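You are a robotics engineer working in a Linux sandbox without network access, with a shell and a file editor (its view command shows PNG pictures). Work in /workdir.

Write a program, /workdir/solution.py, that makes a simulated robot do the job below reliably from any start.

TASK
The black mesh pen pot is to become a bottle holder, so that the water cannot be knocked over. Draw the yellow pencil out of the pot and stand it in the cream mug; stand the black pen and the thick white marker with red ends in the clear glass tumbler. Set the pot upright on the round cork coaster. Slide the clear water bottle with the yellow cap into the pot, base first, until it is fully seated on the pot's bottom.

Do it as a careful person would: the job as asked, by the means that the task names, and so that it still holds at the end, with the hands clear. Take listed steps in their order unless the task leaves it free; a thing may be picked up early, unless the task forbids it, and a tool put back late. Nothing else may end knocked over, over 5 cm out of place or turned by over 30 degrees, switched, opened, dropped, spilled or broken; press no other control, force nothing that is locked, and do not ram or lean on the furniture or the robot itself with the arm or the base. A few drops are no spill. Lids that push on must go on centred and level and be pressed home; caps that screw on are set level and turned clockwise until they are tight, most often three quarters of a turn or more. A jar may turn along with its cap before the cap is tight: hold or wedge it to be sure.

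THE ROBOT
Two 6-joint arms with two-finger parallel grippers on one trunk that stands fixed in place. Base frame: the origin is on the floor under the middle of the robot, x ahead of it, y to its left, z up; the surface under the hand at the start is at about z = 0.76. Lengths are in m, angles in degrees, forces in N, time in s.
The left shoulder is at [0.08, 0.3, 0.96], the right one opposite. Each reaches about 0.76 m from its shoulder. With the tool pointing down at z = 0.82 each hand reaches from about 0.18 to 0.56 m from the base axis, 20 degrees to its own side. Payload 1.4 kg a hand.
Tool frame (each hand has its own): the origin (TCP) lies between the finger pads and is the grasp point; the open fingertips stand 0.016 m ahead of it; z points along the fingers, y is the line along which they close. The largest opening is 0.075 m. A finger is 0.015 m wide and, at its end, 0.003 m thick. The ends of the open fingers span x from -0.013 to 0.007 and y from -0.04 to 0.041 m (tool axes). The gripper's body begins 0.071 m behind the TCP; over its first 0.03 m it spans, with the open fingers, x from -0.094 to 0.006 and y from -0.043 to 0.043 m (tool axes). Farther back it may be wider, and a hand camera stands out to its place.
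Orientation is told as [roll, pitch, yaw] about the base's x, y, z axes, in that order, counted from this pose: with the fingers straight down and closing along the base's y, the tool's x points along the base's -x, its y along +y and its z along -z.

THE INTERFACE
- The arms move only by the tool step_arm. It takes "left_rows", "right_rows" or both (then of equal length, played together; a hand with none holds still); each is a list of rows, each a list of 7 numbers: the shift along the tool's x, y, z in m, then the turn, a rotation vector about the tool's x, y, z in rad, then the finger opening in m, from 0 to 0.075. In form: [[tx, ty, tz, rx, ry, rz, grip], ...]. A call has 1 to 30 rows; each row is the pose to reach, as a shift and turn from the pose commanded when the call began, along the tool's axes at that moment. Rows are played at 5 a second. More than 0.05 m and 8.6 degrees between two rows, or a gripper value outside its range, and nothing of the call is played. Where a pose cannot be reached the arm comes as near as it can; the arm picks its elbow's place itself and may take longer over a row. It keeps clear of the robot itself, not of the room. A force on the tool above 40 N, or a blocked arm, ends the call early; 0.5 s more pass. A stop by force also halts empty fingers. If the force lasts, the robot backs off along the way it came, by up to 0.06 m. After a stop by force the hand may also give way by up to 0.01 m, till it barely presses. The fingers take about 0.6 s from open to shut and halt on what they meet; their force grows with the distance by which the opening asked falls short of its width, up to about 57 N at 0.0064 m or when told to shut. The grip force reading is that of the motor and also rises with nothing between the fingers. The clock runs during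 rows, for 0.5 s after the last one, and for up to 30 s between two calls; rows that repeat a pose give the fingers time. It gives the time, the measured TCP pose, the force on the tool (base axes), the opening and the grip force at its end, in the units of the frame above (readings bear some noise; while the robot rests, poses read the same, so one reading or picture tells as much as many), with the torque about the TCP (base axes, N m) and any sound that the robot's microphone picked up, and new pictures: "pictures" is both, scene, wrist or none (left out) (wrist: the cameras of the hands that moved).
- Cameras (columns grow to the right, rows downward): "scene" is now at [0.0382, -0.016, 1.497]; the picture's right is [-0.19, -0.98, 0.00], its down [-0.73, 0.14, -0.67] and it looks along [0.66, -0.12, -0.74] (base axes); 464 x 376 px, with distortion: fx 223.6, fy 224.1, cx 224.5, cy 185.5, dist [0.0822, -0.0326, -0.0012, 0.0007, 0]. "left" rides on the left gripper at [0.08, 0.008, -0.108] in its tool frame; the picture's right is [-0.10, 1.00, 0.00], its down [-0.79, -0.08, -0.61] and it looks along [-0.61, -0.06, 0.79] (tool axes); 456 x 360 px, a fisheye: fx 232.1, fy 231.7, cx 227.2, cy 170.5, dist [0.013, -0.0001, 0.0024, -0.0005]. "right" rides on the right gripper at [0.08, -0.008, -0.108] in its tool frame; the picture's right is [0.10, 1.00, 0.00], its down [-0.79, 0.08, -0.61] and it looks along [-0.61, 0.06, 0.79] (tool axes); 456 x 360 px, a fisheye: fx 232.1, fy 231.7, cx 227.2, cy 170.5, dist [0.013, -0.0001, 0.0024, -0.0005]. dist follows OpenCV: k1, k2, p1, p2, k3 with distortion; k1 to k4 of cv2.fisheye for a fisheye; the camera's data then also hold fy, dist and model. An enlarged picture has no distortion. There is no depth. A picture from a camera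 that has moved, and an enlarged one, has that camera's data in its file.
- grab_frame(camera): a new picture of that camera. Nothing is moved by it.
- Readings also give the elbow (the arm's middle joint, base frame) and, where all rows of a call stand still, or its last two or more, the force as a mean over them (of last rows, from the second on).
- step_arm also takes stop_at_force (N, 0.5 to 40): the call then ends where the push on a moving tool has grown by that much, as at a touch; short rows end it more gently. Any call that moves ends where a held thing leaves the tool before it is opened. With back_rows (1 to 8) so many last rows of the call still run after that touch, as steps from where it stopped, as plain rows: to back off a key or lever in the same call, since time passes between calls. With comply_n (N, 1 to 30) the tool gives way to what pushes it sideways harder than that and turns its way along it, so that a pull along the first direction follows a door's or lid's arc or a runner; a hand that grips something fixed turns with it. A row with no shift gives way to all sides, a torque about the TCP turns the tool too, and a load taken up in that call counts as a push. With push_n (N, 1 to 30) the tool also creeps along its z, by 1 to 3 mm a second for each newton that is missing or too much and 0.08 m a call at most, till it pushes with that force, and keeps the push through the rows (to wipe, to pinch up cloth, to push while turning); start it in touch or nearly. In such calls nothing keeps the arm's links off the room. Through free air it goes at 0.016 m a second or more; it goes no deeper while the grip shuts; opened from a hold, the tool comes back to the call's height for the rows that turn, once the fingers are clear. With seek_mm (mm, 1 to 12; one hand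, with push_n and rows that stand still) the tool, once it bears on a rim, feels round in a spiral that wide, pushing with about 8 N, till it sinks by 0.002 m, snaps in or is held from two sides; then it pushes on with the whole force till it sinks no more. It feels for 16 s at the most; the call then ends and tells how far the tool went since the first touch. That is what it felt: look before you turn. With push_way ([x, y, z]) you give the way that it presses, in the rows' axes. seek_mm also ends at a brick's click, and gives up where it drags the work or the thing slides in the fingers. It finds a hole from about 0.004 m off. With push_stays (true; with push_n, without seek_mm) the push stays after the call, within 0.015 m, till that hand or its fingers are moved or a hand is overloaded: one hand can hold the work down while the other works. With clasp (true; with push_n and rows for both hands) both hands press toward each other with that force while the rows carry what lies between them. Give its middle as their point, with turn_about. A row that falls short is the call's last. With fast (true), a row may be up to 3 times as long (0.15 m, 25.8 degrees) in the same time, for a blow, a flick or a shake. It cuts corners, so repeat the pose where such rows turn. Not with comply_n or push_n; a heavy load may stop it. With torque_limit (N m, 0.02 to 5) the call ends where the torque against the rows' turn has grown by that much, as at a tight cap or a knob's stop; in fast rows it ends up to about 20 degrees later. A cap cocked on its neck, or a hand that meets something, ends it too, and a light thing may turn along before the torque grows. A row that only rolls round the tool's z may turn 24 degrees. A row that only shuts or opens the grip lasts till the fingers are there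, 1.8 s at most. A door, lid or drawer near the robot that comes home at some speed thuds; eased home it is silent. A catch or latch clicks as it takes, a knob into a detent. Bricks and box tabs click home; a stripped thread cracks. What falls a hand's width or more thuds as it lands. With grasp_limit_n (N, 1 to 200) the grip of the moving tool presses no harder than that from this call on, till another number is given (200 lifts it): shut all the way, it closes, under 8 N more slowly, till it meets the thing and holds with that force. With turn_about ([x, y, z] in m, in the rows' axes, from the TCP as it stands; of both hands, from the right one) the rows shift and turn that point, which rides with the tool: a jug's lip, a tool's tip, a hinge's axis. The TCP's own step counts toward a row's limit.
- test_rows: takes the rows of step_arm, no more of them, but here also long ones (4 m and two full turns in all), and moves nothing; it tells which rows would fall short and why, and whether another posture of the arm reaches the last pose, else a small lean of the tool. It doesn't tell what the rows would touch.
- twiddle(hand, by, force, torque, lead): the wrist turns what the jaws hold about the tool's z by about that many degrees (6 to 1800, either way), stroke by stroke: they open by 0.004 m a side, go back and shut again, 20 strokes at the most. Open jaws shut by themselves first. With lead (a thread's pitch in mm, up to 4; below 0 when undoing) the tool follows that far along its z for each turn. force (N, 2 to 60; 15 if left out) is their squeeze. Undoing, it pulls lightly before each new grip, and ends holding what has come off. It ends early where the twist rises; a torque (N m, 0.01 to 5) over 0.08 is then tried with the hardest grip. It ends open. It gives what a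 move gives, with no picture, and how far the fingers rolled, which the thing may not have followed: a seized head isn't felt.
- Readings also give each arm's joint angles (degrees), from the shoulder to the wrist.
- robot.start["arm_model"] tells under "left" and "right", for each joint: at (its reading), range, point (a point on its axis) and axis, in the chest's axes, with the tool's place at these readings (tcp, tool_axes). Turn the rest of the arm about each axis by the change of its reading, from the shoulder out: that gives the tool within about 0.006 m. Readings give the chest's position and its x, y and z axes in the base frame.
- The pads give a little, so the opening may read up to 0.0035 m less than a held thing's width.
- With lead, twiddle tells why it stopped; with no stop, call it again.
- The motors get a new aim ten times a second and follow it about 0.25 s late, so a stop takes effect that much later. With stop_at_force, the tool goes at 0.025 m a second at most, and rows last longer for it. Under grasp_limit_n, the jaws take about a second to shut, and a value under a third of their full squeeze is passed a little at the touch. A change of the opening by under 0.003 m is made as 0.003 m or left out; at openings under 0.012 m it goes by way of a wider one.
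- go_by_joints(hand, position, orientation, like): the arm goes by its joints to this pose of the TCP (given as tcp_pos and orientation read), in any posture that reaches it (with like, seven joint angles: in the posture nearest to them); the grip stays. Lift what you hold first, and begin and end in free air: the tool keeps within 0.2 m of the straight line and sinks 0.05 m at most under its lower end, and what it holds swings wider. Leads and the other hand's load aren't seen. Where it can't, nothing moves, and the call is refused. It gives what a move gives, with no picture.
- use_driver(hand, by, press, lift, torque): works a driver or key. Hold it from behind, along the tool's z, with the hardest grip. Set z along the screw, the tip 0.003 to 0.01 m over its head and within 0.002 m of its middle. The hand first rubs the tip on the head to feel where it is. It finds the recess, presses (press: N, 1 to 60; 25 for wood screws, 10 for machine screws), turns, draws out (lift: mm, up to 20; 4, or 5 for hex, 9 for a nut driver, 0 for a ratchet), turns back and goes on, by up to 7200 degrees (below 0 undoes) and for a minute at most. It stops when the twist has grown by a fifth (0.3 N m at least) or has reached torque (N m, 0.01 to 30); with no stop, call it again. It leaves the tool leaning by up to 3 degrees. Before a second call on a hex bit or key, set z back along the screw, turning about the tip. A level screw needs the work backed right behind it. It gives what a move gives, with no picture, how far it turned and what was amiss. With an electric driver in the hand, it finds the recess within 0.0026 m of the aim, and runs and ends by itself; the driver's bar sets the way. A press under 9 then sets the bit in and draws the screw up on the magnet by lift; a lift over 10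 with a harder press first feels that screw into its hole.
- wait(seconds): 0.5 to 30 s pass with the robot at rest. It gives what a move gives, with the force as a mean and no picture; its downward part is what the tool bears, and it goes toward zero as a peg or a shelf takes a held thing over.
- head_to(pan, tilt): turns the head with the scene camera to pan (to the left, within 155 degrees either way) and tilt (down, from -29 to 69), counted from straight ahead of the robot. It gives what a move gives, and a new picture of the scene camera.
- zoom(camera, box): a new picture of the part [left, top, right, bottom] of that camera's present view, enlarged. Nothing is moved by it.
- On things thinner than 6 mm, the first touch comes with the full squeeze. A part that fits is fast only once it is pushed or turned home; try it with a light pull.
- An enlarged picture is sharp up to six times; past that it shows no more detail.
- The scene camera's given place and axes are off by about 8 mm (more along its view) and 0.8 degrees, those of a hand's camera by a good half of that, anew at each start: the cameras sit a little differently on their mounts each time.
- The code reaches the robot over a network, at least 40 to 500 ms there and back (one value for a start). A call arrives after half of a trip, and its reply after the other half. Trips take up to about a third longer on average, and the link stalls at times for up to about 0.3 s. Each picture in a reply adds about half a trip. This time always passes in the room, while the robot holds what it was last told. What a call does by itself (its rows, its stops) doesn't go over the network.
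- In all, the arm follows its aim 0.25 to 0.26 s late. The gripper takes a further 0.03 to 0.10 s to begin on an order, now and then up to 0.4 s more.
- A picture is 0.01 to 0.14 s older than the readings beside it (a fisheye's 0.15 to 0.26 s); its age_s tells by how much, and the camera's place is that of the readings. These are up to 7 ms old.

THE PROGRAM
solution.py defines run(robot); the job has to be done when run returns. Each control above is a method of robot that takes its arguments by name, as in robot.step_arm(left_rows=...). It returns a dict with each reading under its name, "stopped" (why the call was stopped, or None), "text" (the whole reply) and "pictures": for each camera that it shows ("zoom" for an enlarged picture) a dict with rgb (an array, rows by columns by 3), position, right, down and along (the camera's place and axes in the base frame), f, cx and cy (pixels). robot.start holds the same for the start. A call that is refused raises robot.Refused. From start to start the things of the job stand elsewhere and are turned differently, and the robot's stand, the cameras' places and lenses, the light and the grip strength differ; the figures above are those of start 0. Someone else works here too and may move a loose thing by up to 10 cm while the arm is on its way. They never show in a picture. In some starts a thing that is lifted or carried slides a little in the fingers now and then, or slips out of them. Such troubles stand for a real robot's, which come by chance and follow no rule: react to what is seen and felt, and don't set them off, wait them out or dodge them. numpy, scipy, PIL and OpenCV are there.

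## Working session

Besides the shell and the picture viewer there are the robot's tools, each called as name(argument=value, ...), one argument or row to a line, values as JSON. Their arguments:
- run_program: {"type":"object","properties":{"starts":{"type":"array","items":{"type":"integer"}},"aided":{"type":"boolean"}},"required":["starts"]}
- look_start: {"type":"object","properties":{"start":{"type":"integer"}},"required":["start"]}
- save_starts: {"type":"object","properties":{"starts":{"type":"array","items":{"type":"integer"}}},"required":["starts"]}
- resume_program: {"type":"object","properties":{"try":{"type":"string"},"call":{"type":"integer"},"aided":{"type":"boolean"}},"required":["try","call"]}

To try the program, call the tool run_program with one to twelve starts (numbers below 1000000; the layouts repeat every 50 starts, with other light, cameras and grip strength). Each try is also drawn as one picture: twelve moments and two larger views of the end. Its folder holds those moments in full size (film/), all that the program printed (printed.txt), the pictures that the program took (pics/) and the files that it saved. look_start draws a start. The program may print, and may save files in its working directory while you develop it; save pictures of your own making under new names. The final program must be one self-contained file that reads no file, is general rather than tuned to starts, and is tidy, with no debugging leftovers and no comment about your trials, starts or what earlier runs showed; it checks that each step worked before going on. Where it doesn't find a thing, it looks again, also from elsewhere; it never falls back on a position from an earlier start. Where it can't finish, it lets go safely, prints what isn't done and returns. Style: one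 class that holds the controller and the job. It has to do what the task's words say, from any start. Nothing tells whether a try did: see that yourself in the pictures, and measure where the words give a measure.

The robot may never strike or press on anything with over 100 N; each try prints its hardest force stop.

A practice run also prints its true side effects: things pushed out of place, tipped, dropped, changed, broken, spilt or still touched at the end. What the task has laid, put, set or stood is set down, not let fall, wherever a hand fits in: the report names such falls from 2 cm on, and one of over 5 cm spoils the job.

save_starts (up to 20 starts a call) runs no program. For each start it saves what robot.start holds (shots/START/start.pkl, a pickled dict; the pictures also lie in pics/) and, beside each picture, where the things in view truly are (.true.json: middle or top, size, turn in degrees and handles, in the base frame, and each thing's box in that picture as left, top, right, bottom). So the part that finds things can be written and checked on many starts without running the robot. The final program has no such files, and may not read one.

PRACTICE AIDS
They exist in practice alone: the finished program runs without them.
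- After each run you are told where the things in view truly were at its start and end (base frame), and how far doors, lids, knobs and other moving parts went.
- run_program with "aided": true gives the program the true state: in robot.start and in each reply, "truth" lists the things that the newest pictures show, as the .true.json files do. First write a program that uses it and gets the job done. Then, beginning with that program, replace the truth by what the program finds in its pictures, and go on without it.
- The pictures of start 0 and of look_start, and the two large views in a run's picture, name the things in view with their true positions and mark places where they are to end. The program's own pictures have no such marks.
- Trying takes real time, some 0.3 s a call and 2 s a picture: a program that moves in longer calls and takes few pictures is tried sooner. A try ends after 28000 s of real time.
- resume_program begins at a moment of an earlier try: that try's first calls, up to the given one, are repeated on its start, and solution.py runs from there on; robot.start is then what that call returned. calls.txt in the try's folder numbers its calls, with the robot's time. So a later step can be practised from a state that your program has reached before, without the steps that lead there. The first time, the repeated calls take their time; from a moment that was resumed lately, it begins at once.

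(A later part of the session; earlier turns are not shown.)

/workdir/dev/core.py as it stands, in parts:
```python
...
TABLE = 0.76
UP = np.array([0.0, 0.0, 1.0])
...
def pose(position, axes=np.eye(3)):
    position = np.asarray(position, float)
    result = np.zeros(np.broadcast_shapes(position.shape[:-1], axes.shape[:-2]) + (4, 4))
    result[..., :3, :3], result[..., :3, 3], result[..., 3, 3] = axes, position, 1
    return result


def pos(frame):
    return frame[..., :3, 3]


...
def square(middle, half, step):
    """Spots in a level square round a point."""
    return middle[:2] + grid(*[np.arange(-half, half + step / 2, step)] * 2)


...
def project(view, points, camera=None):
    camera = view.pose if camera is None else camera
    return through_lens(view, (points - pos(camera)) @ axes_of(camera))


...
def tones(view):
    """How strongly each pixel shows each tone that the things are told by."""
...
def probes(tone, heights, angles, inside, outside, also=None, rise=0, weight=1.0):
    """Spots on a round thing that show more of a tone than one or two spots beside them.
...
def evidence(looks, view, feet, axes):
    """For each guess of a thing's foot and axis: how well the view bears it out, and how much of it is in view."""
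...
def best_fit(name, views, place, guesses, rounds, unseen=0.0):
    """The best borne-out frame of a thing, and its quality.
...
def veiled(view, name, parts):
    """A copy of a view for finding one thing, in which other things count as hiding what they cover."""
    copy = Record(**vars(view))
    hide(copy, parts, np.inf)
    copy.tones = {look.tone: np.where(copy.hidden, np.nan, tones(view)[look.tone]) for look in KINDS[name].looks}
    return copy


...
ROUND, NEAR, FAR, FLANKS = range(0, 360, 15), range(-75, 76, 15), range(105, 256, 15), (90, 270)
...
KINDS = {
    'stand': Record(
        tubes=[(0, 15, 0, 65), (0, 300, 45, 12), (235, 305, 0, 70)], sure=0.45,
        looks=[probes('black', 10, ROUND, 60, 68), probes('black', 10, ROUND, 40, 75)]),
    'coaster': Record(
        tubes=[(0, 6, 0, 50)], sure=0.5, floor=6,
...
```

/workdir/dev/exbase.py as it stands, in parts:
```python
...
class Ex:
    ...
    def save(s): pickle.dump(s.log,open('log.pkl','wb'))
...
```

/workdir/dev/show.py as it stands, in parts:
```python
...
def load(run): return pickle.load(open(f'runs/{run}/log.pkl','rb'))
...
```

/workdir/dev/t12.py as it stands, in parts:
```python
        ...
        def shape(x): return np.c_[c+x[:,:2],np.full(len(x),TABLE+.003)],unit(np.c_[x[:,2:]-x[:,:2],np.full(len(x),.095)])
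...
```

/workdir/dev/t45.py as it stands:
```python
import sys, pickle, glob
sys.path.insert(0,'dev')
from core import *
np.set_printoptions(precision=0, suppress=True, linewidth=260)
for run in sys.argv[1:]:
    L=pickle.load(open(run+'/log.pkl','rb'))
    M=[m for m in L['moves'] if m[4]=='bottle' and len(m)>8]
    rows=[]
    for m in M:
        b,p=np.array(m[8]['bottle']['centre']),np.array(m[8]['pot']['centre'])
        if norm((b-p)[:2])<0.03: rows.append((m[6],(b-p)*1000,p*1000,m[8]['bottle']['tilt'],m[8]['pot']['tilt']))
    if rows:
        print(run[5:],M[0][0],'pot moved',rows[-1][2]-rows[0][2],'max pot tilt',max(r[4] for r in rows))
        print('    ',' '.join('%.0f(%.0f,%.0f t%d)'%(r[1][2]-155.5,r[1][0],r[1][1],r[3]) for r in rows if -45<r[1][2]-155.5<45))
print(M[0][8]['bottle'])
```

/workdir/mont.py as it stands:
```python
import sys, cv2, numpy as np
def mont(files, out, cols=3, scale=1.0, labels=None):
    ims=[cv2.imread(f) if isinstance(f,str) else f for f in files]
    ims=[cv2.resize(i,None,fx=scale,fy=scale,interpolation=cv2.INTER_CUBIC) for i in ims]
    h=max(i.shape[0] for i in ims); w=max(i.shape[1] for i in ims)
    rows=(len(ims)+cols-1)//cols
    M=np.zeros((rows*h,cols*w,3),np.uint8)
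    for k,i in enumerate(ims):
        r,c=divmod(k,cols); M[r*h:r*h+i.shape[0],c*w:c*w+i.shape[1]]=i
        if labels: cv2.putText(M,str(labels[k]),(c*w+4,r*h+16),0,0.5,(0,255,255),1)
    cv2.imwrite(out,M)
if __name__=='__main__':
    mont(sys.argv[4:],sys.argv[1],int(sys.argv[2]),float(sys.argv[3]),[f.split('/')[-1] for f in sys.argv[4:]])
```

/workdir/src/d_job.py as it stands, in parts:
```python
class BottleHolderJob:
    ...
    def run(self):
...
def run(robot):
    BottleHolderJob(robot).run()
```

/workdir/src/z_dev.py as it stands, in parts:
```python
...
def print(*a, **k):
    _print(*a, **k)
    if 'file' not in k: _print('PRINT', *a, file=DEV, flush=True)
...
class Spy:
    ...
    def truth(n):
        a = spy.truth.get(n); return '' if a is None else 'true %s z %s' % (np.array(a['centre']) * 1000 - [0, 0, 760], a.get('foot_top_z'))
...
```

View /workdir/view/a.png

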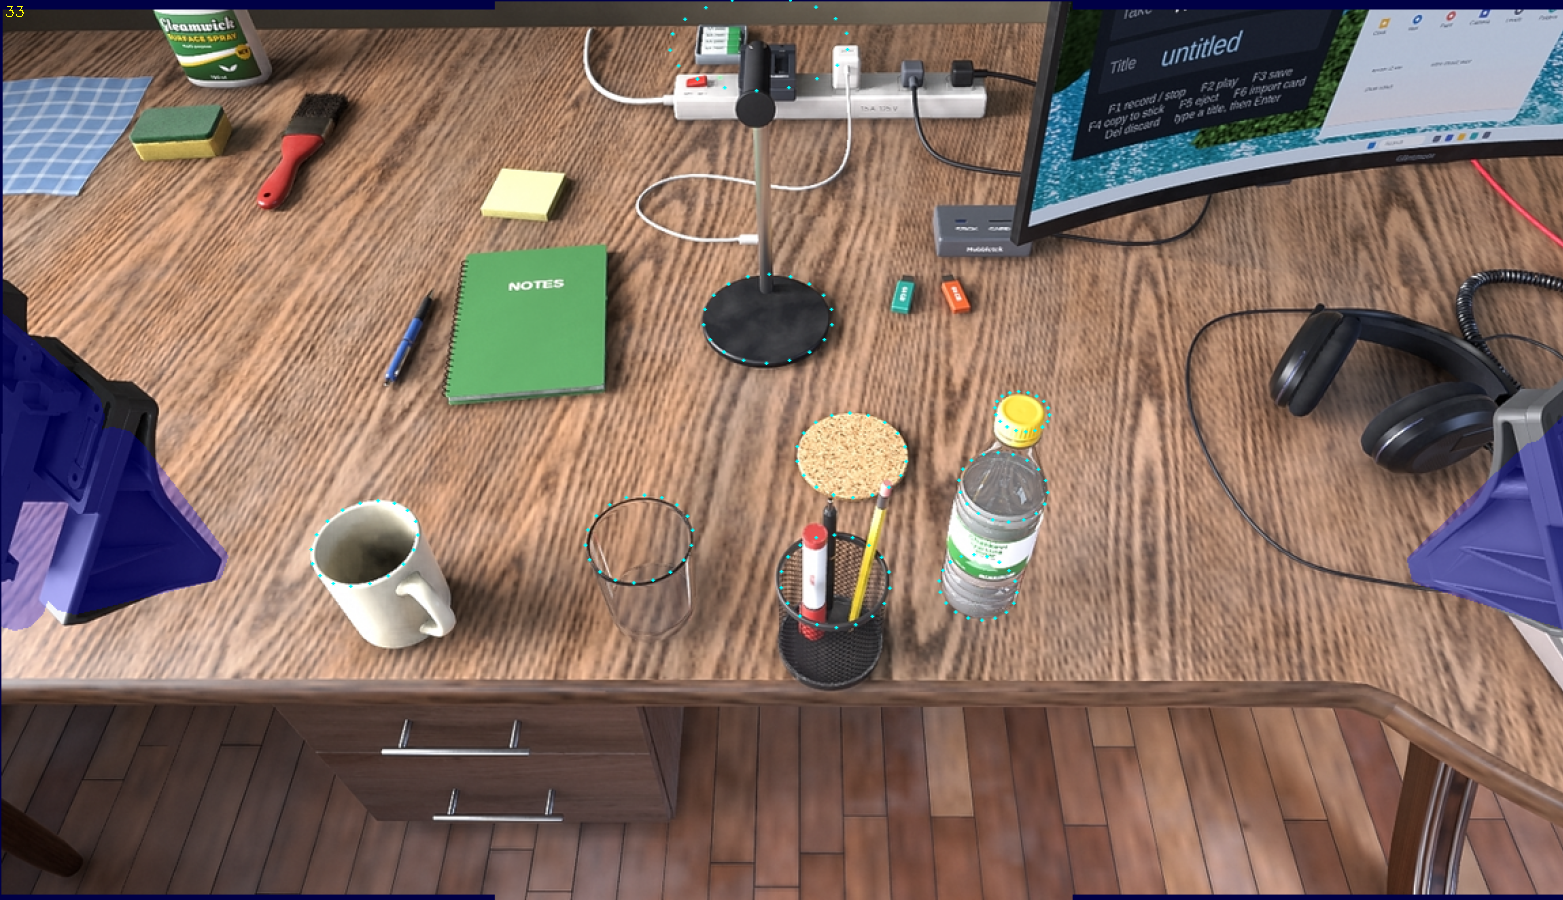

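```bash
cd /workdir && cat > dev/t49.py <<'EOF'
import sys; sys.path[:0]=['dev','.']
from show import *
L=load('029_start33')
e=[e for e in L['log'] if e.call==33 and e.name=='pot'][0]
v=L['views'][e.views[0]]; V=[veiled(v,'pot',[])]
def place(s): return pose(np.c_[s,np.full(len(s),TABLE)]),np.zeros(len(s))
for c in ([.441,-.018],[.477,.126]):
    f=best_fit('pot',V,place,square(np.array(c),0.012,0.0005),0)
    print(pos(f.frame)*1000,f.quality,[np.round(evidence([l],V[0],pos(f.frame)[None],UP[None])[:,0],2) for l in KINDS['pot'].looks])
EOF
python3 dev/t49.py; ls shots | wc -l; ls shots | head -60 | tr '\n' ' '; ls runs | sed 's/_.*//' | uniq -c | tr '\n' ' '; du -sh runs; df -h /workdir | tail -1
```

```text
[447.5 -18.5 760. ] 1.1118171325647597 [array([0.12, 1.  ]), array([0.82, 1.  ]), array([0.73, 1.  ]), array([0.46, 1.  ]), array([0.29, 1.  ])]
[477.5 125.5 760. ] 1.0922256292718828 [array([0.74, 1.  ]), array([0.04, 1.  ]), array([0.1, 1. ]), array([0.11, 1.  ]), array([0.75, 1.  ])]
39
0 1 10 11 12 13 14 15 16 17 18 19 2 20 21 22 23 24 25 26 27 29 3 30 31 32 33 34 35 36 37 38 39 4 5 6 7 8 9       1 003       2 004       1 005      12 006       3 007       1 008       3 009       1 010       4 011       2 012       1 013       6 014       1 015       1 016       1 017       1 018       1 019      10 020       2 021      10 022       1 023       1 024       1 025       1 026       1 027       1 028      11 029 6.3G	runs
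/dev/vda        252G  8.4G   73G  11% /
```

```bash
cd /workdir && cat > dev/t50.py <<'EOF'
import sys,glob,os; sys.path[:0]=['dev','.']
from show import *
D=[]
for r in sorted(glob.glob('runs/02[0129]_*')):
    r=os.path.basename(r)
    try: L=load(r)
    except Exception as ex: print(r,ex); continue
    seen=set()
    for e in L['log']:
        if e.tag=='standing' and len(e.views)==1 and e.name=='tumbler' and L['views'][e.views[0]].rgb.shape[1]>900 and e.call not in seen:
            seen.add(e.call)
            if r=='029_start33' and len(seen)>2: continue
            v=L['views'][e.views[0]]
            D.append(Record(run=r,call=e.call,view=v,things=e.things,truth=e.truth,tum=e.extra))
    print(r,len(seen),flush=True)
pickle.dump(D,open('dev/stocks.pkl','wb'))
EOF
python3 dev/t50.py | tr '\n' ' '; ls -la dev/stocks.pkl
```

```text
020_start10 7 020_start11 6 020_start12 6 020_start13 6 020_start14 6 020_start15 6 020_start16 7 020_start17 6 020_start18 9 020_start9 6 021_start13 6 021_start18 6 022_start19 6 022_start20 6 022_start21 17 022_start22 7 022_start23 6 022_start24 6 022_start25 6 022_start26 6 022_start27 6 022_start29 6 029_start21 6 029_start30 6 029_start31 6 029_start32 6 029_start33 17 029_start34 6 029_start35 6 029_start36 6 029_start37 6 029_start38 6 029_start39 6 -rw-r--r-- 1 agent agent 640071974 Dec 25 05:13 dev/stocks.pkl
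```

```bash
cd /workdir && for r in runs/029*; do echo "== $r"; grep -E 'TRUE|TEXT|STALL|PRINT Set|RISEN|MISS' $r/dev.txt | cut -c1-150 | sort -u | head -8; done 2>&1 | head -90; python3 dev/t45.py runs/029*
```

```text
== runs/029_start21
[236 370/1175s]   MISS coaster
[298 465/1389s]   MISS tumbler
[307 485/1467s] STALL [ 0.8  0.5 76.   1.5 -2.  -0. ] lead [ 0.9 -0.1 -4.3 -0.4  0.7  0.1]
[313 489/1499s]   MISS tumbler
== runs/029_start30
[224 383/1126s]   MISS tumbler
[46 79/260s]   MISS tumbler
== runs/029_start31
[107 179/596s]   MISS pen
[128 211/691s]   MISS pot
== runs/029_start32
== runs/029_start33
PRINT Setback: the pencil was not found.
[101 146/554s]   MISS tumbler
[101 146/556s]   MISS pencil
[101 146/557s]   MISS marker
[101 146/558s]   MISS pen
[111 160/591s]   MISS tumbler
[115 160/613s]   MISS tumbler
[115 160/615s]   MISS pencil
== runs/029_start34
[110 168/606s]   MISS pen
[37 44/169s]   MISS pen
[43 62/205s]   MISS pen
[49 71/251s]   MISS pen
== runs/029_start35
== runs/029_start36
== runs/029_start37
[138 208/701s]   MISS mug
== runs/029_start38
== runs/029_start39
029_start21 right pot moved [-4.  2.  0.] max pot tilt 1
     32(-2,5 t1) 28(-4,3 t0) 29(-6,4 t2) 25(-7,4 t2) 17(-8,3 t3) 7(-7,3 t2) -2(-8,2 t2) -3(-4,4 t1) -4(-3,3 t1) -6(-3,2 t1) -5(-3,1 t1) 19(-5,0 t4) 20(-5,0 t4) 21(2,-2 t2) 21(3,-1 t1) 16(2,0 t1) 11(1,-1 t1) 6(1,0 t1) -5(1,1 t1) -18(1,1 t1) -32(1,1 t1) -43(1,1 t1)
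029_start30 right pot moved [1. 7. 0.] max pot tilt 4
     30(0,-3 t1) 29(1,-2 t1) 28(0,0 t1) 25(-1,0 t1) 16(0,3 t1) 5(-1,3 t1) -4(1,3 t2) -7(2,2 t3) -16(-5,-2 t2) -26(-4,-2 t2) -28(-4,-1 t2) -30(-3,-2 t2) -30(0,-2 t2) -42(-1,-3 t1)
029_start31 right pot moved [0. 0. 0.] max pot tilt 0
     36(0,-2 t1) 32(-2,-1 t1) 16(-3,0 t0) 18(-1,0 t1) 19(-1,0 t1) 9(-4,1 t1) 3(-2,1 t1) -10(-4,0 t1) -16(-4,2 t1) -26(-4,1 t2) -38(-2,1 t1)
029_start32 right pot moved [1. 0. 0.] max pot tilt 0
     32(3,-2 t1) 30(1,-2 t1) 29(1,0 t1) 25(0,0 t0) 15(-1,0 t0) 4(0,0 t0) -6(2,1 t1) -11(0,0 t1) -20(-1,0 t1) -33(0,2 t1) -44(0,1 t1)
029_start34 right pot moved [1. 0. 0.] max pot tilt 0
     29(-3,2 t1) 28(0,0 t0) 29(-1,0 t0) 27(0,0 t1) 19(-1,-1 t1) 10(0,0 t1) -9(-1,-1 t0) -10(0,0 t1) -18(1,1 t1) -26(1,1 t1) -35(1,1 t1) -40(0,0 t1)
029_start35 right pot moved [1. 1. 0.] max pot tilt 0
     28(0,-4 t1) 22(1,-2 t1) 13(2,-1 t2) 5(1,-1 t2) -4(0,0 t1) -18(-1,-1 t1) -30(0,-1 t1) -41(0,0 t1)
029_start36 right pot moved [-1.  0.  0.] max pot tilt 0
     32(0,-1 t1) 30(-1,-1 t1) 29(-1,-1 t1) 23(-3,-1 t1) 15(-3,0 t0) 4(-3,1 t1) -4(-4,0 t1) -13(-3,0 t0) -26(-3,0 t0) -40(-3,0 t0)
029_start37 right pot moved [1. 1. 0.] max pot tilt 0
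     28(-1,-2 t1) 29(2,2 t0) 27(1,2 t1) 22(0,2 t1) 6(-1,2 t1) -3(0,2 t1) -14(0,2 t1) -26(0,3 t1) -34(0,2 t1)
029_start38 right pot moved [1. 0. 0.] max pot tilt 0
     32(3,-1 t1) 28(0,0 t1) 27(0,2 t0) 16(-4,-1 t1) 19(-2,1 t0) 21(-1,1 t0) 8(-1,1 t0) -3(0,1 t1) -13(-1,1 t0) -22(-2,2 t0) -30(-2,2 t1) -37(-3,2 t1)
029_start39 right pot moved [0. 1. 0.] max pot tilt 0
     28(1,1 t1) 24(-1,1 t1) 16(-1,1 t1) 7(-2,-1 t1) -2(-1,-1 t1) -14(-1,-2 t1) -26(-2,0 t1) -39(-2,-1 t1)
{'name': 'water bottle', 'centre': [0.486, -0.266, 0.897], 'size': [0.064, 0.064, 0.213], 'yaw': -7.0, 'tilt': 1, 'foot_top_z': [0.79, 1.004]}
```

```bash
cd /workdir && cat > dev/t51.py <<'EOF'
import sys,glob,os; sys.path[:0]=['dev','.']
from show import *
D=pickle.load(open('dev/stocks.pkl','rb'))
# shrink: crop to the working area
out=[]
for d in D:
    v=d.view
    P=project(v,np.array([[x,y,z] for x in (0.36,0.8) for y in (-0.42,0.5) for z in (0.76,0.98)]))
    lo=np.maximum(P.min(0),0).astype(int); hi=P.max(0).astype(int)
    v.rgb=v.rgb[lo[1]:hi[1],lo[0]:hi[0]].copy(); v.hidden=v.hidden[lo[1]:hi[1],lo[0]:hi[0]].copy(); v.centre=v.centre-lo
pickle.dump(D,open('dev/stocks.pkl','wb'))
EOF
python3 dev/t51.py; ls -la dev/stocks.pkl; cat > dev/t52.py <<'EOF'
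import sys,glob,os; sys.path[:0]=['dev','.']
from show import *
D=pickle.load(open('dev/stocks.pkl','rb'))
last=None;k=0
for d in D:
    k=k+1 if d.run==last else 0; last=d.run
    if k not in (0,3,4,5): continue
    V=[veiled(d.view,'pot',[])]
    row=[]
    for n in ('pot','tumbler'):
        c=np.array(d.truth[n]['centre']); z=c[2]-d.truth[n]['size'][2]/2
        def place(s): return pose(np.c_[s,np.full(len(s),z)]),np.zeros(len(s))
        f=best_fit('pot',V,place,square(c,0.016,0.001),0)
        row.append('%s q %.2f %s'%(np.round((pos(f.frame)-c)[:2]*1000).astype(int),f.quality,np.array([evidence([l],V[0],pos(f.frame)[None],UP[None])[0,0] for l in KINDS['pot'].looks])))
    d.view.tones=None
    print(d.run[2:],k,' | '.join(row))
EOF
python3 dev/t52.py > /tmp/t52.txt; awk '$2==0' /tmp/t52.txt; awk '$2==5' /tmp/t52.txt | head -12
```

```text
-rw-r--r-- 1 agent agent 415669938 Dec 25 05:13 dev/stocks.pkl
0_start10 0 [ 0 -3] q 1.16 [0.24 0.46 0.78 0.68 0.24] | [ 0 -5] q 0.61 [ 0.43  0.   -0.04  0.16  0.41]
0_start11 0 [ 4 -1] q 1.32 [0.25 0.54 0.88 0.78 0.31] | [ 4 -2] q 0.24 [ 0.12  0.07 -0.11  0.13  0.21]
0_start12 0 [-3 -2] q 1.61 [0.47 0.59 0.95 0.79 0.4 ] | [ 0 -4] q 0.51 [0.34 0.13 0.05 0.17 0.14]
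0_start13 0 [ 1 -3] q 1.28 [0.13 0.61 0.88 0.74 0.43] | [-1 -3] q 1.27 [0.68 0.33 0.14 0.33 0.73]
0_start14 0 [ 4 -5] q 1.07 [0.21 0.79 0.61 0.3  0.25] | [-2 -5] q 0.85 [0.53 0.1  0.06 0.11 0.6 ]
0_start15 0 [0 2] q 1.25 [0.3  0.4  0.81 0.82 0.22] | [-1  1] q 1.21 [0.67 0.16 0.29 0.3  0.66]
0_start16 0 [ 4 -3] q 1.18 [0.37 0.51 0.64 0.66 0.15] | [ 3 -4] q 1.19 [0.74 0.07 0.21 0.26 0.69]
0_start17 0 [ 5 -2] q 1.47 [0.5  0.52 0.85 0.76 0.22] | [ 2 -3] q 1.04 [0.68 0.07 0.18 0.12 0.66]
0_start18 0 [ 5 -6] q 1.29 [0.38 0.67 0.6  0.75 0.17] | [ 3 -6] q 1.10 [ 0.81  0.04 -0.03  0.09  0.77]
0_start9 0 [ 0 -4] q 1.35 [0.36 0.48 0.83 0.69 0.35] | [-2 -5] q 0.86 [ 0.66 -0.06  0.05 -0.09  0.74]
1_start13 0 [1 1] q 1.31 [0.34 0.37 0.87 0.7  0.39] | [-2 -2] q 1.29 [0.72 0.31 0.15 0.28 0.76]
1_start18 0 [ 4 -6] q 1.33 [0.38 0.7  0.58 0.76 0.24] | [ 2 -6] q 1.09 [ 0.8   0.01 -0.01  0.11  0.78]
2_start19 0 [-3 -5] q 1.27 [0.35 0.51 0.88 0.62 0.19] | [-4 -6] q 0.98 [0.62 0.04 0.14 0.24 0.58]
2_start20 0 [2 3] q 1.27 [0.4  0.48 0.85 0.59 0.17] | [1 3] q 0.75 [ 0.55 -0.13  0.03  0.08  0.62]
2_start21 0 [-8 -2] q 1.25 [0.32 0.59 0.9  0.5  0.22] | [-12  -1] q 1.09 [0.63 0.11 0.06 0.39 0.66]
2_start22 0 [-2  5] q 1.29 [0.25 0.48 0.89 0.73 0.34] | [-6  6] q 1.03 [ 0.76  0.01 -0.08  0.15  0.75]
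2_start23 0 [ 1 -5] q 1.35 [0.25 0.68 0.86 0.75 0.28] | [-2 -6] q 0.97 [0.57 0.06 0.21 0.18 0.61]
2_start24 0 [ 2 -3] q 1.35 [0.34 0.58 0.94 0.7  0.17] | [ 0 -3] q 1.01 [0.62 0.06 0.13 0.25 0.62]
2_start25 0 [-6 -1] q 1.19 [0.21 0.34 0.92 0.69 0.36] | [-9  0] q 1.15 [ 0.79  0.03 -0.01  0.26  0.78]
2_start26 0 [-2 -6] q 1.31 [0.41 0.32 0.42 0.62 0.3 ] | [-4 -6] q 1.09 [0.68 0.06 0.12 0.35 0.59]
2_start27 0 [-9  3] q 1.24 [0.45 0.14 0.58 0.73 0.22] | [-10   2] q 0.95 [0.64 0.14 0.01 0.08 0.66]
2_start29 0 [0 5] q 1.33 [0.39 0.46 0.88 0.63 0.27] | [0 5] q 1.05 [ 0.76 -0.03  0.02  0.13  0.74]
9_start21 0 [-8 -2] q 1.22 [0.27 0.62 0.91 0.53 0.19] | [-11  -1] q 1.17 [0.72 0.13 0.02 0.42 0.67]
9_start30 0 [ 1 -1] q 1.56 [0.51 0.77 0.71 0.78 0.29] | [-1 -2] q 0.88 [ 0.61  0.1  -0.21  0.26  0.63]
9_start31 0 [2 2] q 1.25 [0.35 0.57 0.79 0.56 0.25] | [0 4] q 0.95 [ 0.75  0.18 -0.09 -0.09  0.65]
9_start32 0 [ 3 -7] q 1.69 [0.47 0.59 0.95 0.85 0.53] | [ 1 -8] q 0.84 [ 0.55 -0.04  0.19  0.05  0.61]
9_start33 0 [6 0] q 1.09 [0.14 0.77 0.73 0.41 0.29] | [-1  1] q 1.07 [0.72 0.01 0.13 0.09 0.76]
9_start34 0 [-6  0] q 1.15 [0.35 0.17 0.25 0.69 0.22] | [-7 -1] q 1.25 [0.66 0.28 0.31 0.35 0.58]
9_start35 0 [ 9 -1] q 1.39 [0.42 0.46 0.93 0.73 0.21] | [ 8 -1] q 0.66 [0.45 0.02 0.13 0.03 0.43]
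9_start36 0 [ 0 -4] q 1.44 [0.41 0.62 0.82 0.71 0.31] | [-1 -6] q 1.01 [0.62 0.06 0.33 0.19 0.49]
9_start37 0 [ 1 -1] q 1.38 [0.29 0.65 0.92 0.59 0.4 ] | [-2  0] q 1.14 [ 0.86 -0.07 -0.06  0.3   0.71]
9_start38 0 [-5 -1] q 1.12 [0.18 0.42 0.87 0.72 0.18] | [-6 -2] q 1.03 [0.61 0.03 0.14 0.25 0.71]
9_start39 0 [-2  3] q 1.29 [0.37 0.59 0.64 0.7  0.25] | [-4  2] q 0.93 [0.57 0.13 0.17 0.13 0.54]
0_start10 5 [ 0 -5] q 1.26 [0.22 0.82 0.68 0.58 0.36] | [ 3 -2] q 0.23 [-0.01  0.11 -0.05  0.37  0.12]
0_start11 5 [10 -3] q 1.00 [0.21 0.7  0.23 0.69 0.24] | [ 4 -2] q 0.27 [ 0.12  0.09 -0.08  0.14  0.22]
0_start12 5 [-5 -3] q 1.07 [0.12 0.8  0.64 0.63 0.12] | [-2 -3] q 0.54 [0.16 0.11 0.22 0.28 0.3 ]
0_start13 5 [-1  0] q 1.43 [0.41 0.54 0.88 0.62 0.41] | [-11 -12] q 0.24 [-0.02  0.18  0.09  0.22  0.11]
0_start14 5 [-2 -4] q 1.19 [0.18 0.83 0.73 0.65 0.16] | [-2 -5] q 0.58 [0.25 0.11 0.09 0.12 0.49]
0_start15 5 [-3  0] q 1.08 [0.08 0.82 0.81 0.49 0.18] | [-1  1] q 0.83 [0.42 0.11 0.1  0.26 0.58]
0_start16 5 [ 4 -4] q 1.68 [0.45 0.81 0.96 0.67 0.48] | [ 3 -4] q 1.04 [0.7  0.04 0.16 0.21 0.56]
0_start17 5 [ 4 -2] q 1.26 [0.28 0.77 0.48 0.72 0.36] | [ 3 -3] q 1.00 [0.56 0.09 0.34 0.24 0.5 ]
0_start18 5 [ 5 -6] q 1.76 [0.47 0.81 0.94 0.79 0.52] | [ 3 -6] q 1.01 [0.71 0.04 0.04 0.1  0.71]
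0_start9 5 [-1 -5] q 1.48 [0.27 0.8  0.92 0.85 0.26] | [-2 -5] q 0.91 [ 0.64 -0.01  0.18 -0.08  0.69]
1_start13 5 [0 0] q 1.25 [0.18 0.82 0.72 0.71 0.22] | [-2 -2] q 1.20 [0.62 0.32 0.2  0.29 0.69]
1_start18 5 [ 4 -4] q 1.40 [0.24 0.83 0.62 0.85 0.39] | [ 2 -5] q 1.00 [0.68 0.05 0.04 0.12 0.71]
```

```bash
cd /workdir && cat > dev/t53.py <<'EOF'
import sys,glob,os; sys.path[:0]=['dev','.']
from show import *
D=pickle.load(open('dev/stocks.pkl','rb'))
C=list(KINDS['pot'].looks)+[probes('dark',range(10,60,10),FLANKS,22,48),probes('black',range(10,60,10),FLANKS,22,48),probes('black',2,NEAR,25,48),
 probes('black',2,range(-90,91,15),28,46), probes('dark',2,range(-90,91,15),28,46),probes('black',(5,15,25),FLANKS,28,46),probes('black',range(10,90,15),FLANKS,32,46)]
last=None;k=0;R=[]
for d in D:
    k=k+1 if d.run==last else 0; last=d.run
    if k>5: continue
    v=Record(**vars(d.view)); T=tones(v); v.tones={t:np.where(v.hidden,np.nan,T[t]) for t in ('dark','black')}
    row=[]
    for n in ('pot','tumbler'):
        c=np.array(d.truth[n]['centre']); z=c[2]-d.truth[n]['size'][2]/2
        def place(s): return pose(np.c_[s,np.full(len(s),z)]),np.zeros(len(s))
        f=best_fit('pot',[v],place,square(c,0.016,0.001),0)
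        row.append([evidence([l],v,pos(f.frame)[None],UP[None])[0,0] for l in C])
    R.append(row)
R=np.array(R)
for i in range(len(C)): print(i,'pot',np.percentile(R[:,0,i],[0,5,25,50]),'tumbler',np.percentile(R[:,1,i],[50,75,95,100]))
np.save('dev/t53.npy',R)
EOF
python3 dev/t53.py
```

```text
0 pot [0.08 0.18 0.27 0.36] tumbler [0.62 0.69 0.8  0.87]
1 pot [0.1  0.22 0.48 0.57] tumbler [0.06 0.11 0.3  0.34]
2 pot [0.23 0.39 0.71 0.84] tumbler [0.11 0.18 0.33 0.41]
3 pot [0.3  0.48 0.62 0.68] tumbler [0.19 0.26 0.38 0.43]
4 pot [0.08 0.14 0.22 0.29] tumbler [0.6  0.69 0.76 0.79]
5 pot [-0.23  0.08  0.6   0.77] tumbler [-0.04  0.07  0.17  0.3 ]
6 pot [0.07 0.32 0.66 0.97] tumbler [0.29 0.44 0.58 0.64]
7 pot [0.27 0.59 0.94 0.98] tumbler [0.24 0.37 0.48 0.54]
8 pot [0.37 0.59 0.95 0.98] tumbler [0.22 0.27 0.37 0.51]
9 pot [-0.17  0.47  0.69  0.82] tumbler [0.07 0.13 0.24 0.28]
10 pot [0.35 0.73 0.94 0.98] tumbler [0.2  0.28 0.54 0.74]
11 pot [0.55 0.67 0.82 0.87] tumbler [0.3  0.35 0.44 0.58]
```

```bash
cd /workdir && cat > dev/t54.py <<'EOF'
import numpy as np
np.set_printoptions(precision=2,suppress=True)
R=np.load('dev/t53.npy')
for w in [{0:2,1:1,2:1,3:1,4:1},{0:2,1:1,8:2,3:1,4:1},{0:2,1:1,8:2,9:2,3:1,4:1},{0:2,1:1,8:3,2:1,3:1,4:1},{0:2,1:1,8:2,9:1,11:1,3:1,4:1},{0:2,1:1.5,8:2,9:2,3:1.5,4:0.5},{0:2,1:1.5,8:3,2:1,3:1.5,4:0.5},{1:1,8:2,9:1,3:1},{1:1,8:1,3:1},{1:1,8:3,2:1,3:1,11:1}]:
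    s=sum(R[:,:,i]*x for i,x in w.items())/sum(w.values())
    print(w,'pot',np.percentile(s[:,0],[0,2,5,25,50]),'tum',np.percentile(s[:,1],[50,95,100]),'min diff %.2f'%(s[:,0]-s[:,1]).min())
EOF
python3 dev/t54.py; cat dev/t39.py dev/t40.py
```

```text
{0: 2, 1: 1, 2: 1, 3: 1, 4: 1} pot [0.31 0.36 0.39 0.46 0.51] tum [0.37 0.47 0.49] min diff -0.16
{0: 2, 1: 1, 8: 2, 3: 1, 4: 1} pot [0.35 0.39 0.44 0.56 0.6 ] tum [0.34 0.44 0.47] min diff -0.11
{0: 2, 1: 1, 8: 2, 9: 2, 3: 1, 4: 1} pot [0.34 0.38 0.46 0.6  0.64] tum [0.28 0.38 0.42] min diff -0.08
{0: 2, 1: 1, 8: 3, 2: 1, 3: 1, 4: 1} pot [0.34 0.39 0.47 0.63 0.66] tum [0.3  0.4  0.44] min diff -0.10
{0: 2, 1: 1, 8: 2, 9: 1, 11: 1, 3: 1, 4: 1} pot [0.41 0.44 0.49 0.61 0.65] tum [0.3  0.39 0.44] min diff -0.01
{0: 2, 1: 1.5, 8: 2, 9: 2, 3: 1.5, 4: 0.5} pot [0.36 0.39 0.47 0.62 0.65] tum [0.25 0.35 0.4 ] min diff -0.04
{0: 2, 1: 1.5, 8: 3, 2: 1, 3: 1.5, 4: 0.5} pot [0.36 0.4  0.49 0.64 0.67] tum [0.26 0.37 0.42] min diff -0.06
{1: 1, 8: 2, 9: 1, 3: 1} pot [0.38 0.42 0.54 0.75 0.8 ] tum [0.13 0.27 0.34] min diff 0.06
{1: 1, 8: 1, 3: 1} pot [0.39 0.43 0.51 0.68 0.74] tum [0.14 0.29 0.34] min diff 0.06
{1: 1, 8: 3, 2: 1, 3: 1, 11: 1} pot [0.45 0.48 0.57 0.79 0.84] tum [0.16 0.3  0.36] min diff 0.12
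# collect held-pot / held-bottle cases
import sys,pickle,glob; sys.path.insert(0,'dev')
from core import *
out=[]
for r in sorted(glob.glob('runs/02[0-9]_*')):
    try: L=pickle.load(open(r+'/log.pkl','rb'))
    except Exception: continue
    for e in L['log']:
        if e.tag=='held' and e.name in('pot','bottle') and all(i in L['views'] for i in e.views):
            V=[L['views'][i] for i in e.views]
            out.append(Record(run=r[5:],call=e.call,name=e.name,things=e.things,truth={k:dict(v) for k,v in e.truth.items()},tool=e.extra[0],a=e.extra[1],b=e.extra[2],views=V))
pickle.dump(out,open('dev/held.pkl','wb')); print(len(out))
import sys,pickle,glob; sys.path.insert(0,'dev')
from core import *
import core
np.set_printoptions(precision=1,suppress=True,linewidth=200)
C=[c for c in pickle.load(open('dev/held.pkl','rb')) if c.name==sys.argv[1] and not (c.run=='022_start21' and c.call>330)]
E=[];E0=[];Q=[]
for c in C:
    job=BottleHolderJob.__new__(BottleHolderJob); arm=Record(held=c.name,in_hand=c.a); job.arms={'left':arm}; job.tool=lambda h:c.tool; job.things=dict(c.things)
    for v in c.views: v.tones=None
    ok=job.find_held('left',c.views)
    for v in c.views: v.tones=None
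    ref='coaster'; off=np.array(c.truth[ref]['centre'])-[0,0,0.003]-pos(c.things[ref])
    def err(H):
        F=c.tool@H; t=c.truth[c.name]; m=(F@[0,0,{'pot':0.049,'bottle':0.1065}[c.name],1])[:3]
        return np.r_[(m+off-t['centre'])*1000, tilt_of(axes_of(F)[:,2])-t['tilt']]
    e,e0=err(arm.in_hand),err(c.b); E.append(e); E0.append(e0)
    if norm(e[:2])>5 or abs(e[2])>6 or abs(e[3])>2.5 or not ok: print(c.run,c.call,ok,e,e0)
E,E0=np.array(E),np.array(E0)
print(len(E),'new mean',E.mean(0),'sd',E.std(0),'old mean',E0.mean(0),'sd',E0.std(0))
```

```bash
cd /workdir && cat > dev/t55.py <<'EOF'
import sys,glob,os; sys.path[:0]=['dev','.']
from show import *
D=pickle.load(open('dev/stocks.pkl','rb'))
R=np.load('dev/t53.npy'); last=None;k=0;N=[]
for d in D:
    k=k+1 if d.run==last else 0; last=d.run
    if k<=5: N.append((d,k))
w={0:2,1:1,8:2,9:1,11:1,3:1,4:1}
s=sum(R[:,:,i]*x for i,x in w.items())/sum(w.values())
ims=[];lab=[]
for i in np.argsort(s[:,0])[:14]:
    d,k=N[i]; print(d.run,k,s[i],R[i,0])
    if len(ims)<9 and d.run+str(k>3) not in [l for l in lab]:
        u=project(d.view,np.array(d.truth['pot']['centre'])).astype(int); ims.append(np.ascontiguousarray(np.pad(d.view.rgb,((150,150),(150,150),(0,0)))[u[1]:u[1]+300,u[0]:u[0]+300,::-1])); lab.append(d.run+str(k>3))
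mont(ims,'view/a.png',3,1,lab)
EOF
python3 dev/t55.py
```

```text
029_start34 2 [0.41 0.41] [0.36 0.15 0.24 0.71 0.12 0.82 0.98 0.27 0.37 0.31 0.99 0.92]
029_start34 0 [0.42 0.38] [0.35 0.17 0.25 0.69 0.22 0.82 0.97 0.27 0.38 0.33 0.99 0.92]
029_start34 3 [0.42 0.41] [0.4  0.1  0.23 0.62 0.15 0.8  0.98 0.27 0.45 0.36 0.98 0.88]
029_start34 1 [0.43 0.38] [0.37 0.17 0.25 0.71 0.23 0.81 0.97 0.27 0.37 0.33 0.99 0.92]
022_start26 3 [0.44 0.34] [0.35 0.21 0.32 0.67 0.28 0.85 0.99 0.36 0.46 0.36 0.99 0.84]
020_start9 3 [0.47 0.29] [0.32 0.52 0.72 0.57 0.22 0.75 0.71 0.59 0.53 0.62 0.52 0.55]
020_start9 2 [0.47 0.29] [0.3  0.45 0.72 0.67 0.19 0.7  0.66 0.58 0.52 0.61 0.4  0.66]
022_start26 2 [0.48 0.34] [0.36 0.29 0.4  0.64 0.3  0.67 0.65 0.44 0.52 0.47 0.99 0.85]
020_start14 3 [0.48 0.21] [0.52 0.25 0.54 0.45 0.11 0.57 0.86 0.59 0.62 0.46 0.82 0.75]
022_start26 1 [0.48 0.34] [0.43 0.23 0.35 0.7  0.19 0.63 0.57 0.35 0.52 0.47 0.98 0.84]
022_start26 0 [0.49 0.34] [0.41 0.32 0.42 0.62 0.3  0.51 0.29 0.44 0.53 0.48 0.99 0.79]
020_start14 2 [0.49 0.22] [0.46 0.38 0.53 0.45 0.08 0.63 0.89 0.59 0.63 0.54 0.81 0.79]
022_start27 2 [0.5  0.31] [0.3  0.2  0.55 0.7  0.32 0.79 0.99 0.63 0.69 0.5  0.99 0.84]
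020_start11 5 [0.51 0.16] [ 0.21  0.7   0.23  0.69  0.24  0.05  0.9   0.97  0.94 -0.17  0.95  0.87]
```

View /workdir/view/a.png

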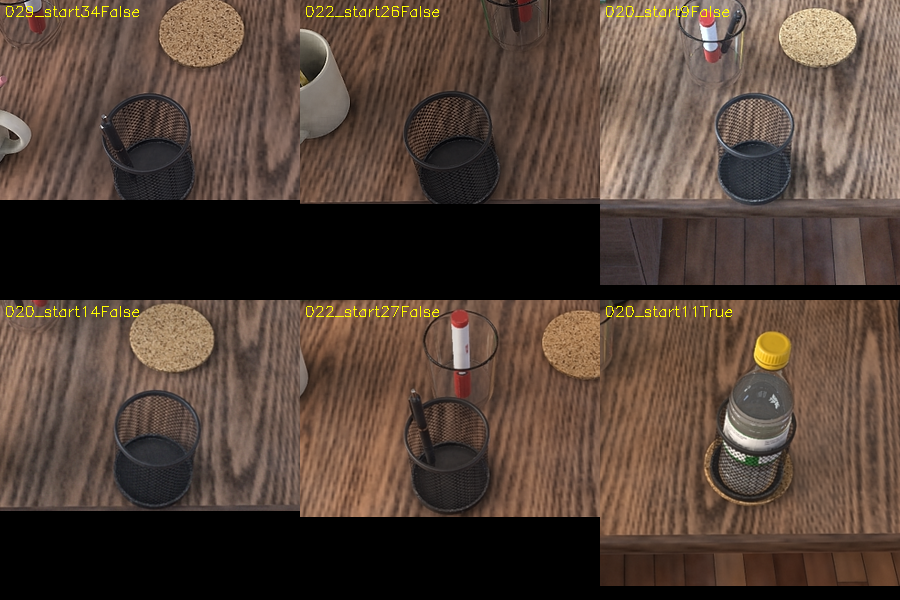

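```bash
cd /workdir && cat dev/t45.py dev/ed.py; cat > dev/t56a.py <<'EOF'
import sys,pickle,glob; sys.path.insert(0,'dev')
from core import *
out=[]
for r in sorted(glob.glob('runs/02[0-9]_*')+glob.glob('runs/03[0-9]_*')):
    try: L=pickle.load(open(r+'/log.pkl','rb'))
    except Exception: continue
    k=0
    for e in L['log']:
        if e.tag=='held' and e.name=='bottle' and all(i in L['views'] for i in e.views):
            k+=1
            if k>5: break
            V=[L['views'][i] for i in e.views]
            out.append(Record(run=r[5:],call=e.call,name=e.name,things=e.things,truth={k:dict(v) for k,v in e.truth.items()},tool=e.extra[0],a=e.extra[1],b=e.extra[2],views=V))
pickle.dump(out,open('dev/heldb.pkl','wb')); print(len(out))
EOF
python3 dev/t56a.py; ls -la dev/heldb.pkl; grep -A22 'PICK bottle' runs/029_start21/dev.txt | tail -5; awk '/PICK bottle/{f=1} f' runs/029_start21/dev.txt | grep -E 'held|centre|stand pot|STALL' | head -30
```

```text
import sys, pickle, glob
sys.path.insert(0,'dev')
from core import *
np.set_printoptions(precision=0, suppress=True, linewidth=260)
for run in sys.argv[1:]:
    L=pickle.load(open(run+'/log.pkl','rb'))
    M=[m for m in L['moves'] if m[4]=='bottle' and len(m)>8]
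    rows=[]
    for m in M:
        b,p=np.array(m[8]['bottle']['centre']),np.array(m[8]['pot']['centre'])
        if norm((b-p)[:2])<0.03: rows.append((m[6],(b-p)*1000,p*1000,m[8]['bottle']['tilt'],m[8]['pot']['tilt']))
    if rows:
        print(run[5:],M[0][0],'pot moved',rows[-1][2]-rows[0][2],'max pot tilt',max(r[4] for r in rows))
        print('    ',' '.join('%.0f(%.0f,%.0f t%d)'%(r[1][2]-155.5,r[1][0],r[1][1],r[3]) for r in rows if -45<r[1][2]-155.5<45))
print(M[0][8]['bottle'])
def sub(f,*pairs):
    p='/workdir/src/'+f; s=open(p).read()
    for a,b in zip(pairs[::2],pairs[1::2]):
        assert s.count(a)==1,(s.count(a),a)
        s=s.replace(a,b)
    open(p,'w').write(s)
def swap(f,name,new):
    "replace a whole def (method or function)"
    import re
    p='/workdir/src/'+f; s=open(p).read()
    m=re.search(r'^( {4}|)def %s\(.*?(?=\n\n+(?:\1| {0,4})(?:def |# ---|class |[A-Z]+[, ])|\Z)'%name,s,re.S|re.M); assert m,name
    ind=len(m.group(1)); L=s[m.start():].split('\n'); n=1
    while n<len(L) and (not L[n].strip() or len(L[n])-len(L[n].lstrip())>ind): n+=1
    while not L[n-1].strip(): n-=1
    open(p,'w').write(s[:m.start()]+'\n'.join([new.strip('\n')]+L[n:]))
70
-rw-r--r-- 1 agent agent 132802395 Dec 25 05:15 dev/heldb.pkl
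[298 465/1389s]   stand tumbler [630.4 215.8   0. ] tilt 0 q 0.34 2 8649
[298 465/1389s]   stand tumbler [619.  148.5   0. ] tilt 0 q 0.00 2 49
[298 465/1389s]   MISS tumbler
[298 465/1389s]   held bottle q 0.95 change [-1.3  0.2  6.3 -0.  -1.7  0.1] [615.3   9.6 131.4] tilt 2
[298 465/1389s]      centre [612.4  10.5 239.4] true [615.  14. 238.] z [0.891, 1.105]
[298 465/1388s]   stand pot [609.2  12.4   6. ] tilt 0 q 1.26 2 8649
[298 465/1389s]   held bottle q 0.95 change [-1.3  0.2  6.3 -0.  -1.7  0.1] [615.3   9.6 131.4] tilt 2
[298 465/1389s]      centre [612.4  10.5 239.4] true [615.  14. 238.] z [0.891, 1.105]
[307 485/1467s] STALL [ 0.8  0.5 76.   1.5 -2.  -0. ] lead [ 0.9 -0.1 -4.3 -0.4  0.7  0.1]
[313 489/1499s]   stand pot [606.7  14.    6. ] tilt 0 q 1.18 2 8649
[313 489/1499s]   held bottle q 1.15 change [ -0.8  -0.9 -16.8  -0.    3.8  -0.2] [593.9  17.7 124.9] tilt 4
[313 489/1499s]      centre [601.   16.  232.6] true [612.  13. 230.] z [0.881, 1.098]
[330 514/1590s]   stand pot [608.6  11.9   6. ] tilt 0 q 0.89 2 8649
[330 514/1591s]   held bottle q 1.52 change [ 0.3  1.4  8.   0.  -2.7  0.3] [615.6  13.7  22.3] tilt 3
[330 514/1591s]      centre [610.4  14.7 130.2] true [617.  15. 128.] z [0.781, 0.995]
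[346 538/1633s]   stand pot [614.6 142.1   0. ] tilt 0 q 1.14 1 107520
[346 538/1633s]   stand pot [600.2  14.3   6. ] tilt 0 q 1.45 1 49
[350 538/1648s]   stand pot [608.2  13.4   6. ] tilt 0 q 1.36 3 169
```

```bash
cd /workdir && S=600 C=2 python3 dev/show.py 029_start21 298 313; awk '/PICK bottle/{f=1} f' runs/029_start21/dev.txt | head -40 | cut -c1-170
```

```text
[277 424/1300s] PICK bottle right
[279 438/1306s]  fingers right 0.053 gap 0.0531
[280 441/1309s]   settle [-0.3  0.7 -1.1 -0.1  0.3  0.3] lead [0. 0. 0. 0. 0. 0.]
[281 441/1312s]   learn left True [-0.1 -0.  -0.1 -0.1  0.1 -0.1]
[283 441/1318s]   learn right False [0. 0. 0. 0. 0. 0.]
[285 441/1323s]   stand bottle [ 426.2 -167.7    0. ] tilt 0 q 1.84 3 8649
[285 441/1323s]  plan bottle right cost 10.3 [ 426.2 -167.7  959. ] az 40 dip 0
[287 446/1327s]   settle [ 0.4  0.2  0.9  0.1 -0.1 -0.3] lead [ 0.4 -0.5  0.8 -0.1 -0.3 -0.1]
[289 450/1332s]   settle [ 0.7 -0.4 -0.3  0.1 -0.  -0.1] lead [ 1.7 -0.4  1.9  0.1 -0.4 -0.1]
[290 453/1336s]  fingers right 0.0 gap 0.0304
[291 455/1343s]   settle [ 1.8  0.1  2.4  0.1 -1.  -0. ] lead [ 1.7 -0.4  1.9  0.1 -0.4 -0.1]
[291 455/1343s] LIFTED gap 0.0304
[292 457/1349s]  plan place ('right', 'pot') [611.1  11.  968.5] az -16 dip -0
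[294 465/1373s]   settle [-0.  -0.2  2.1 -0.   0.1  0.1] lead [ 1.  -0.5 -2.4 -0.5  0.4  0.1]
[295 465/1376s]   learn left True [ 0.1  0.  -0.2  0.1  0.1 -0. ]
[297 465/1385s]   learn right False [0. 0. 0. 0. 0. 0.]
[298 465/1388s]   stand pot [609.2  12.4   6. ] tilt 0 q 1.26 2 8649
[298 465/1388s]   stand coaster [609.1  13.1   0. ] tilt 0 q 1.29 2 8649
[298 465/1389s]   stand tumbler [630.4 215.8   0. ] tilt 0 q 0.34 2 8649
[298 465/1389s]   stand tumbler [619.  148.5   0. ] tilt 0 q 0.00 2 49
[298 465/1389s]   MISS tumbler
[298 465/1389s]   held bottle q 0.95 change [-1.3  0.2  6.3 -0.  -1.7  0.1] [615.3   9.6 131.4] tilt 2
[298 465/1389s]      centre [612.4  10.5 239.4] true [615.  14. 238.] z [0.891, 1.105]
[298 465/1389s]  plan place ('right', 'pot') [610.3  12.  967.2] az -16 dip 1
[300 470/1403s]   settle [ 0.  -0.2  0.4  0.2  0.1  0. ] lead [ 0.9 -0.1 -4.3 -0.4  0.7  0.1]
[307 485/1467s] STALL [ 0.8  0.5 76.   1.5 -2.  -0. ] lead [ 0.9 -0.1 -4.3 -0.4  0.7  0.1]
[308 488/1480s]  plan place ('right', 'pot') [610.3  12.  967.2] az -16 dip 1
[309 489/1487s]   settle [ 1.3  1.5 -4.4  0.   0.1  0.1] lead [ 0.5 -0.  -2.1 -0.2  0.3  0. ]
[312 489/1495s]   learn right False [0. 0. 0. 0. 0. 0.]
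[313 489/1499s]   stand pot [606.7  14.    6. ] tilt 0 q 1.18 2 8649
[313 489/1499s]   stand coaster [607.9  13.3   0. ] tilt 0 q 1.25 2 8649
[313 489/1499s]   stand tumbler [530.8  77.9   0. ] tilt 0 q 0.19 2 8649
[313 489/1499s]   stand tumbler [619.9 140.9   0. ] tilt 0 q 0.14 2 49
[313 489/1499s]   MISS tumbler
[313 489/1499s]   held bottle q 1.15 change [ -0.8  -0.9 -16.8  -0.    3.8  -0.2] [593.9  17.7 124.9] tilt 4
[313 489/1499s]      centre [601.   16.  232.6] true [612.  13. 230.] z [0.881, 1.098]
[313 489/1499s]  plan place ('right', 'pot') [611.4  12.8 966.8] az -16 dip -2
[315 494/1511s]   settle [ 0.6  1.2 -2.1  0.1 -0.1  0.2] lead [-0.4 -0.6 -1.1 -0.2  0.1 -0.2]
[326 514/1581s]   lower [ 0.6  0.9  1.2 -0.1 -0.1  0.2] lead [ 0.4 -1.4 -7.6 -0.5  0.5 -0.3]
[329 514/1587s]   learn right False [0. 0. 0. 0. 0. 0.]
```

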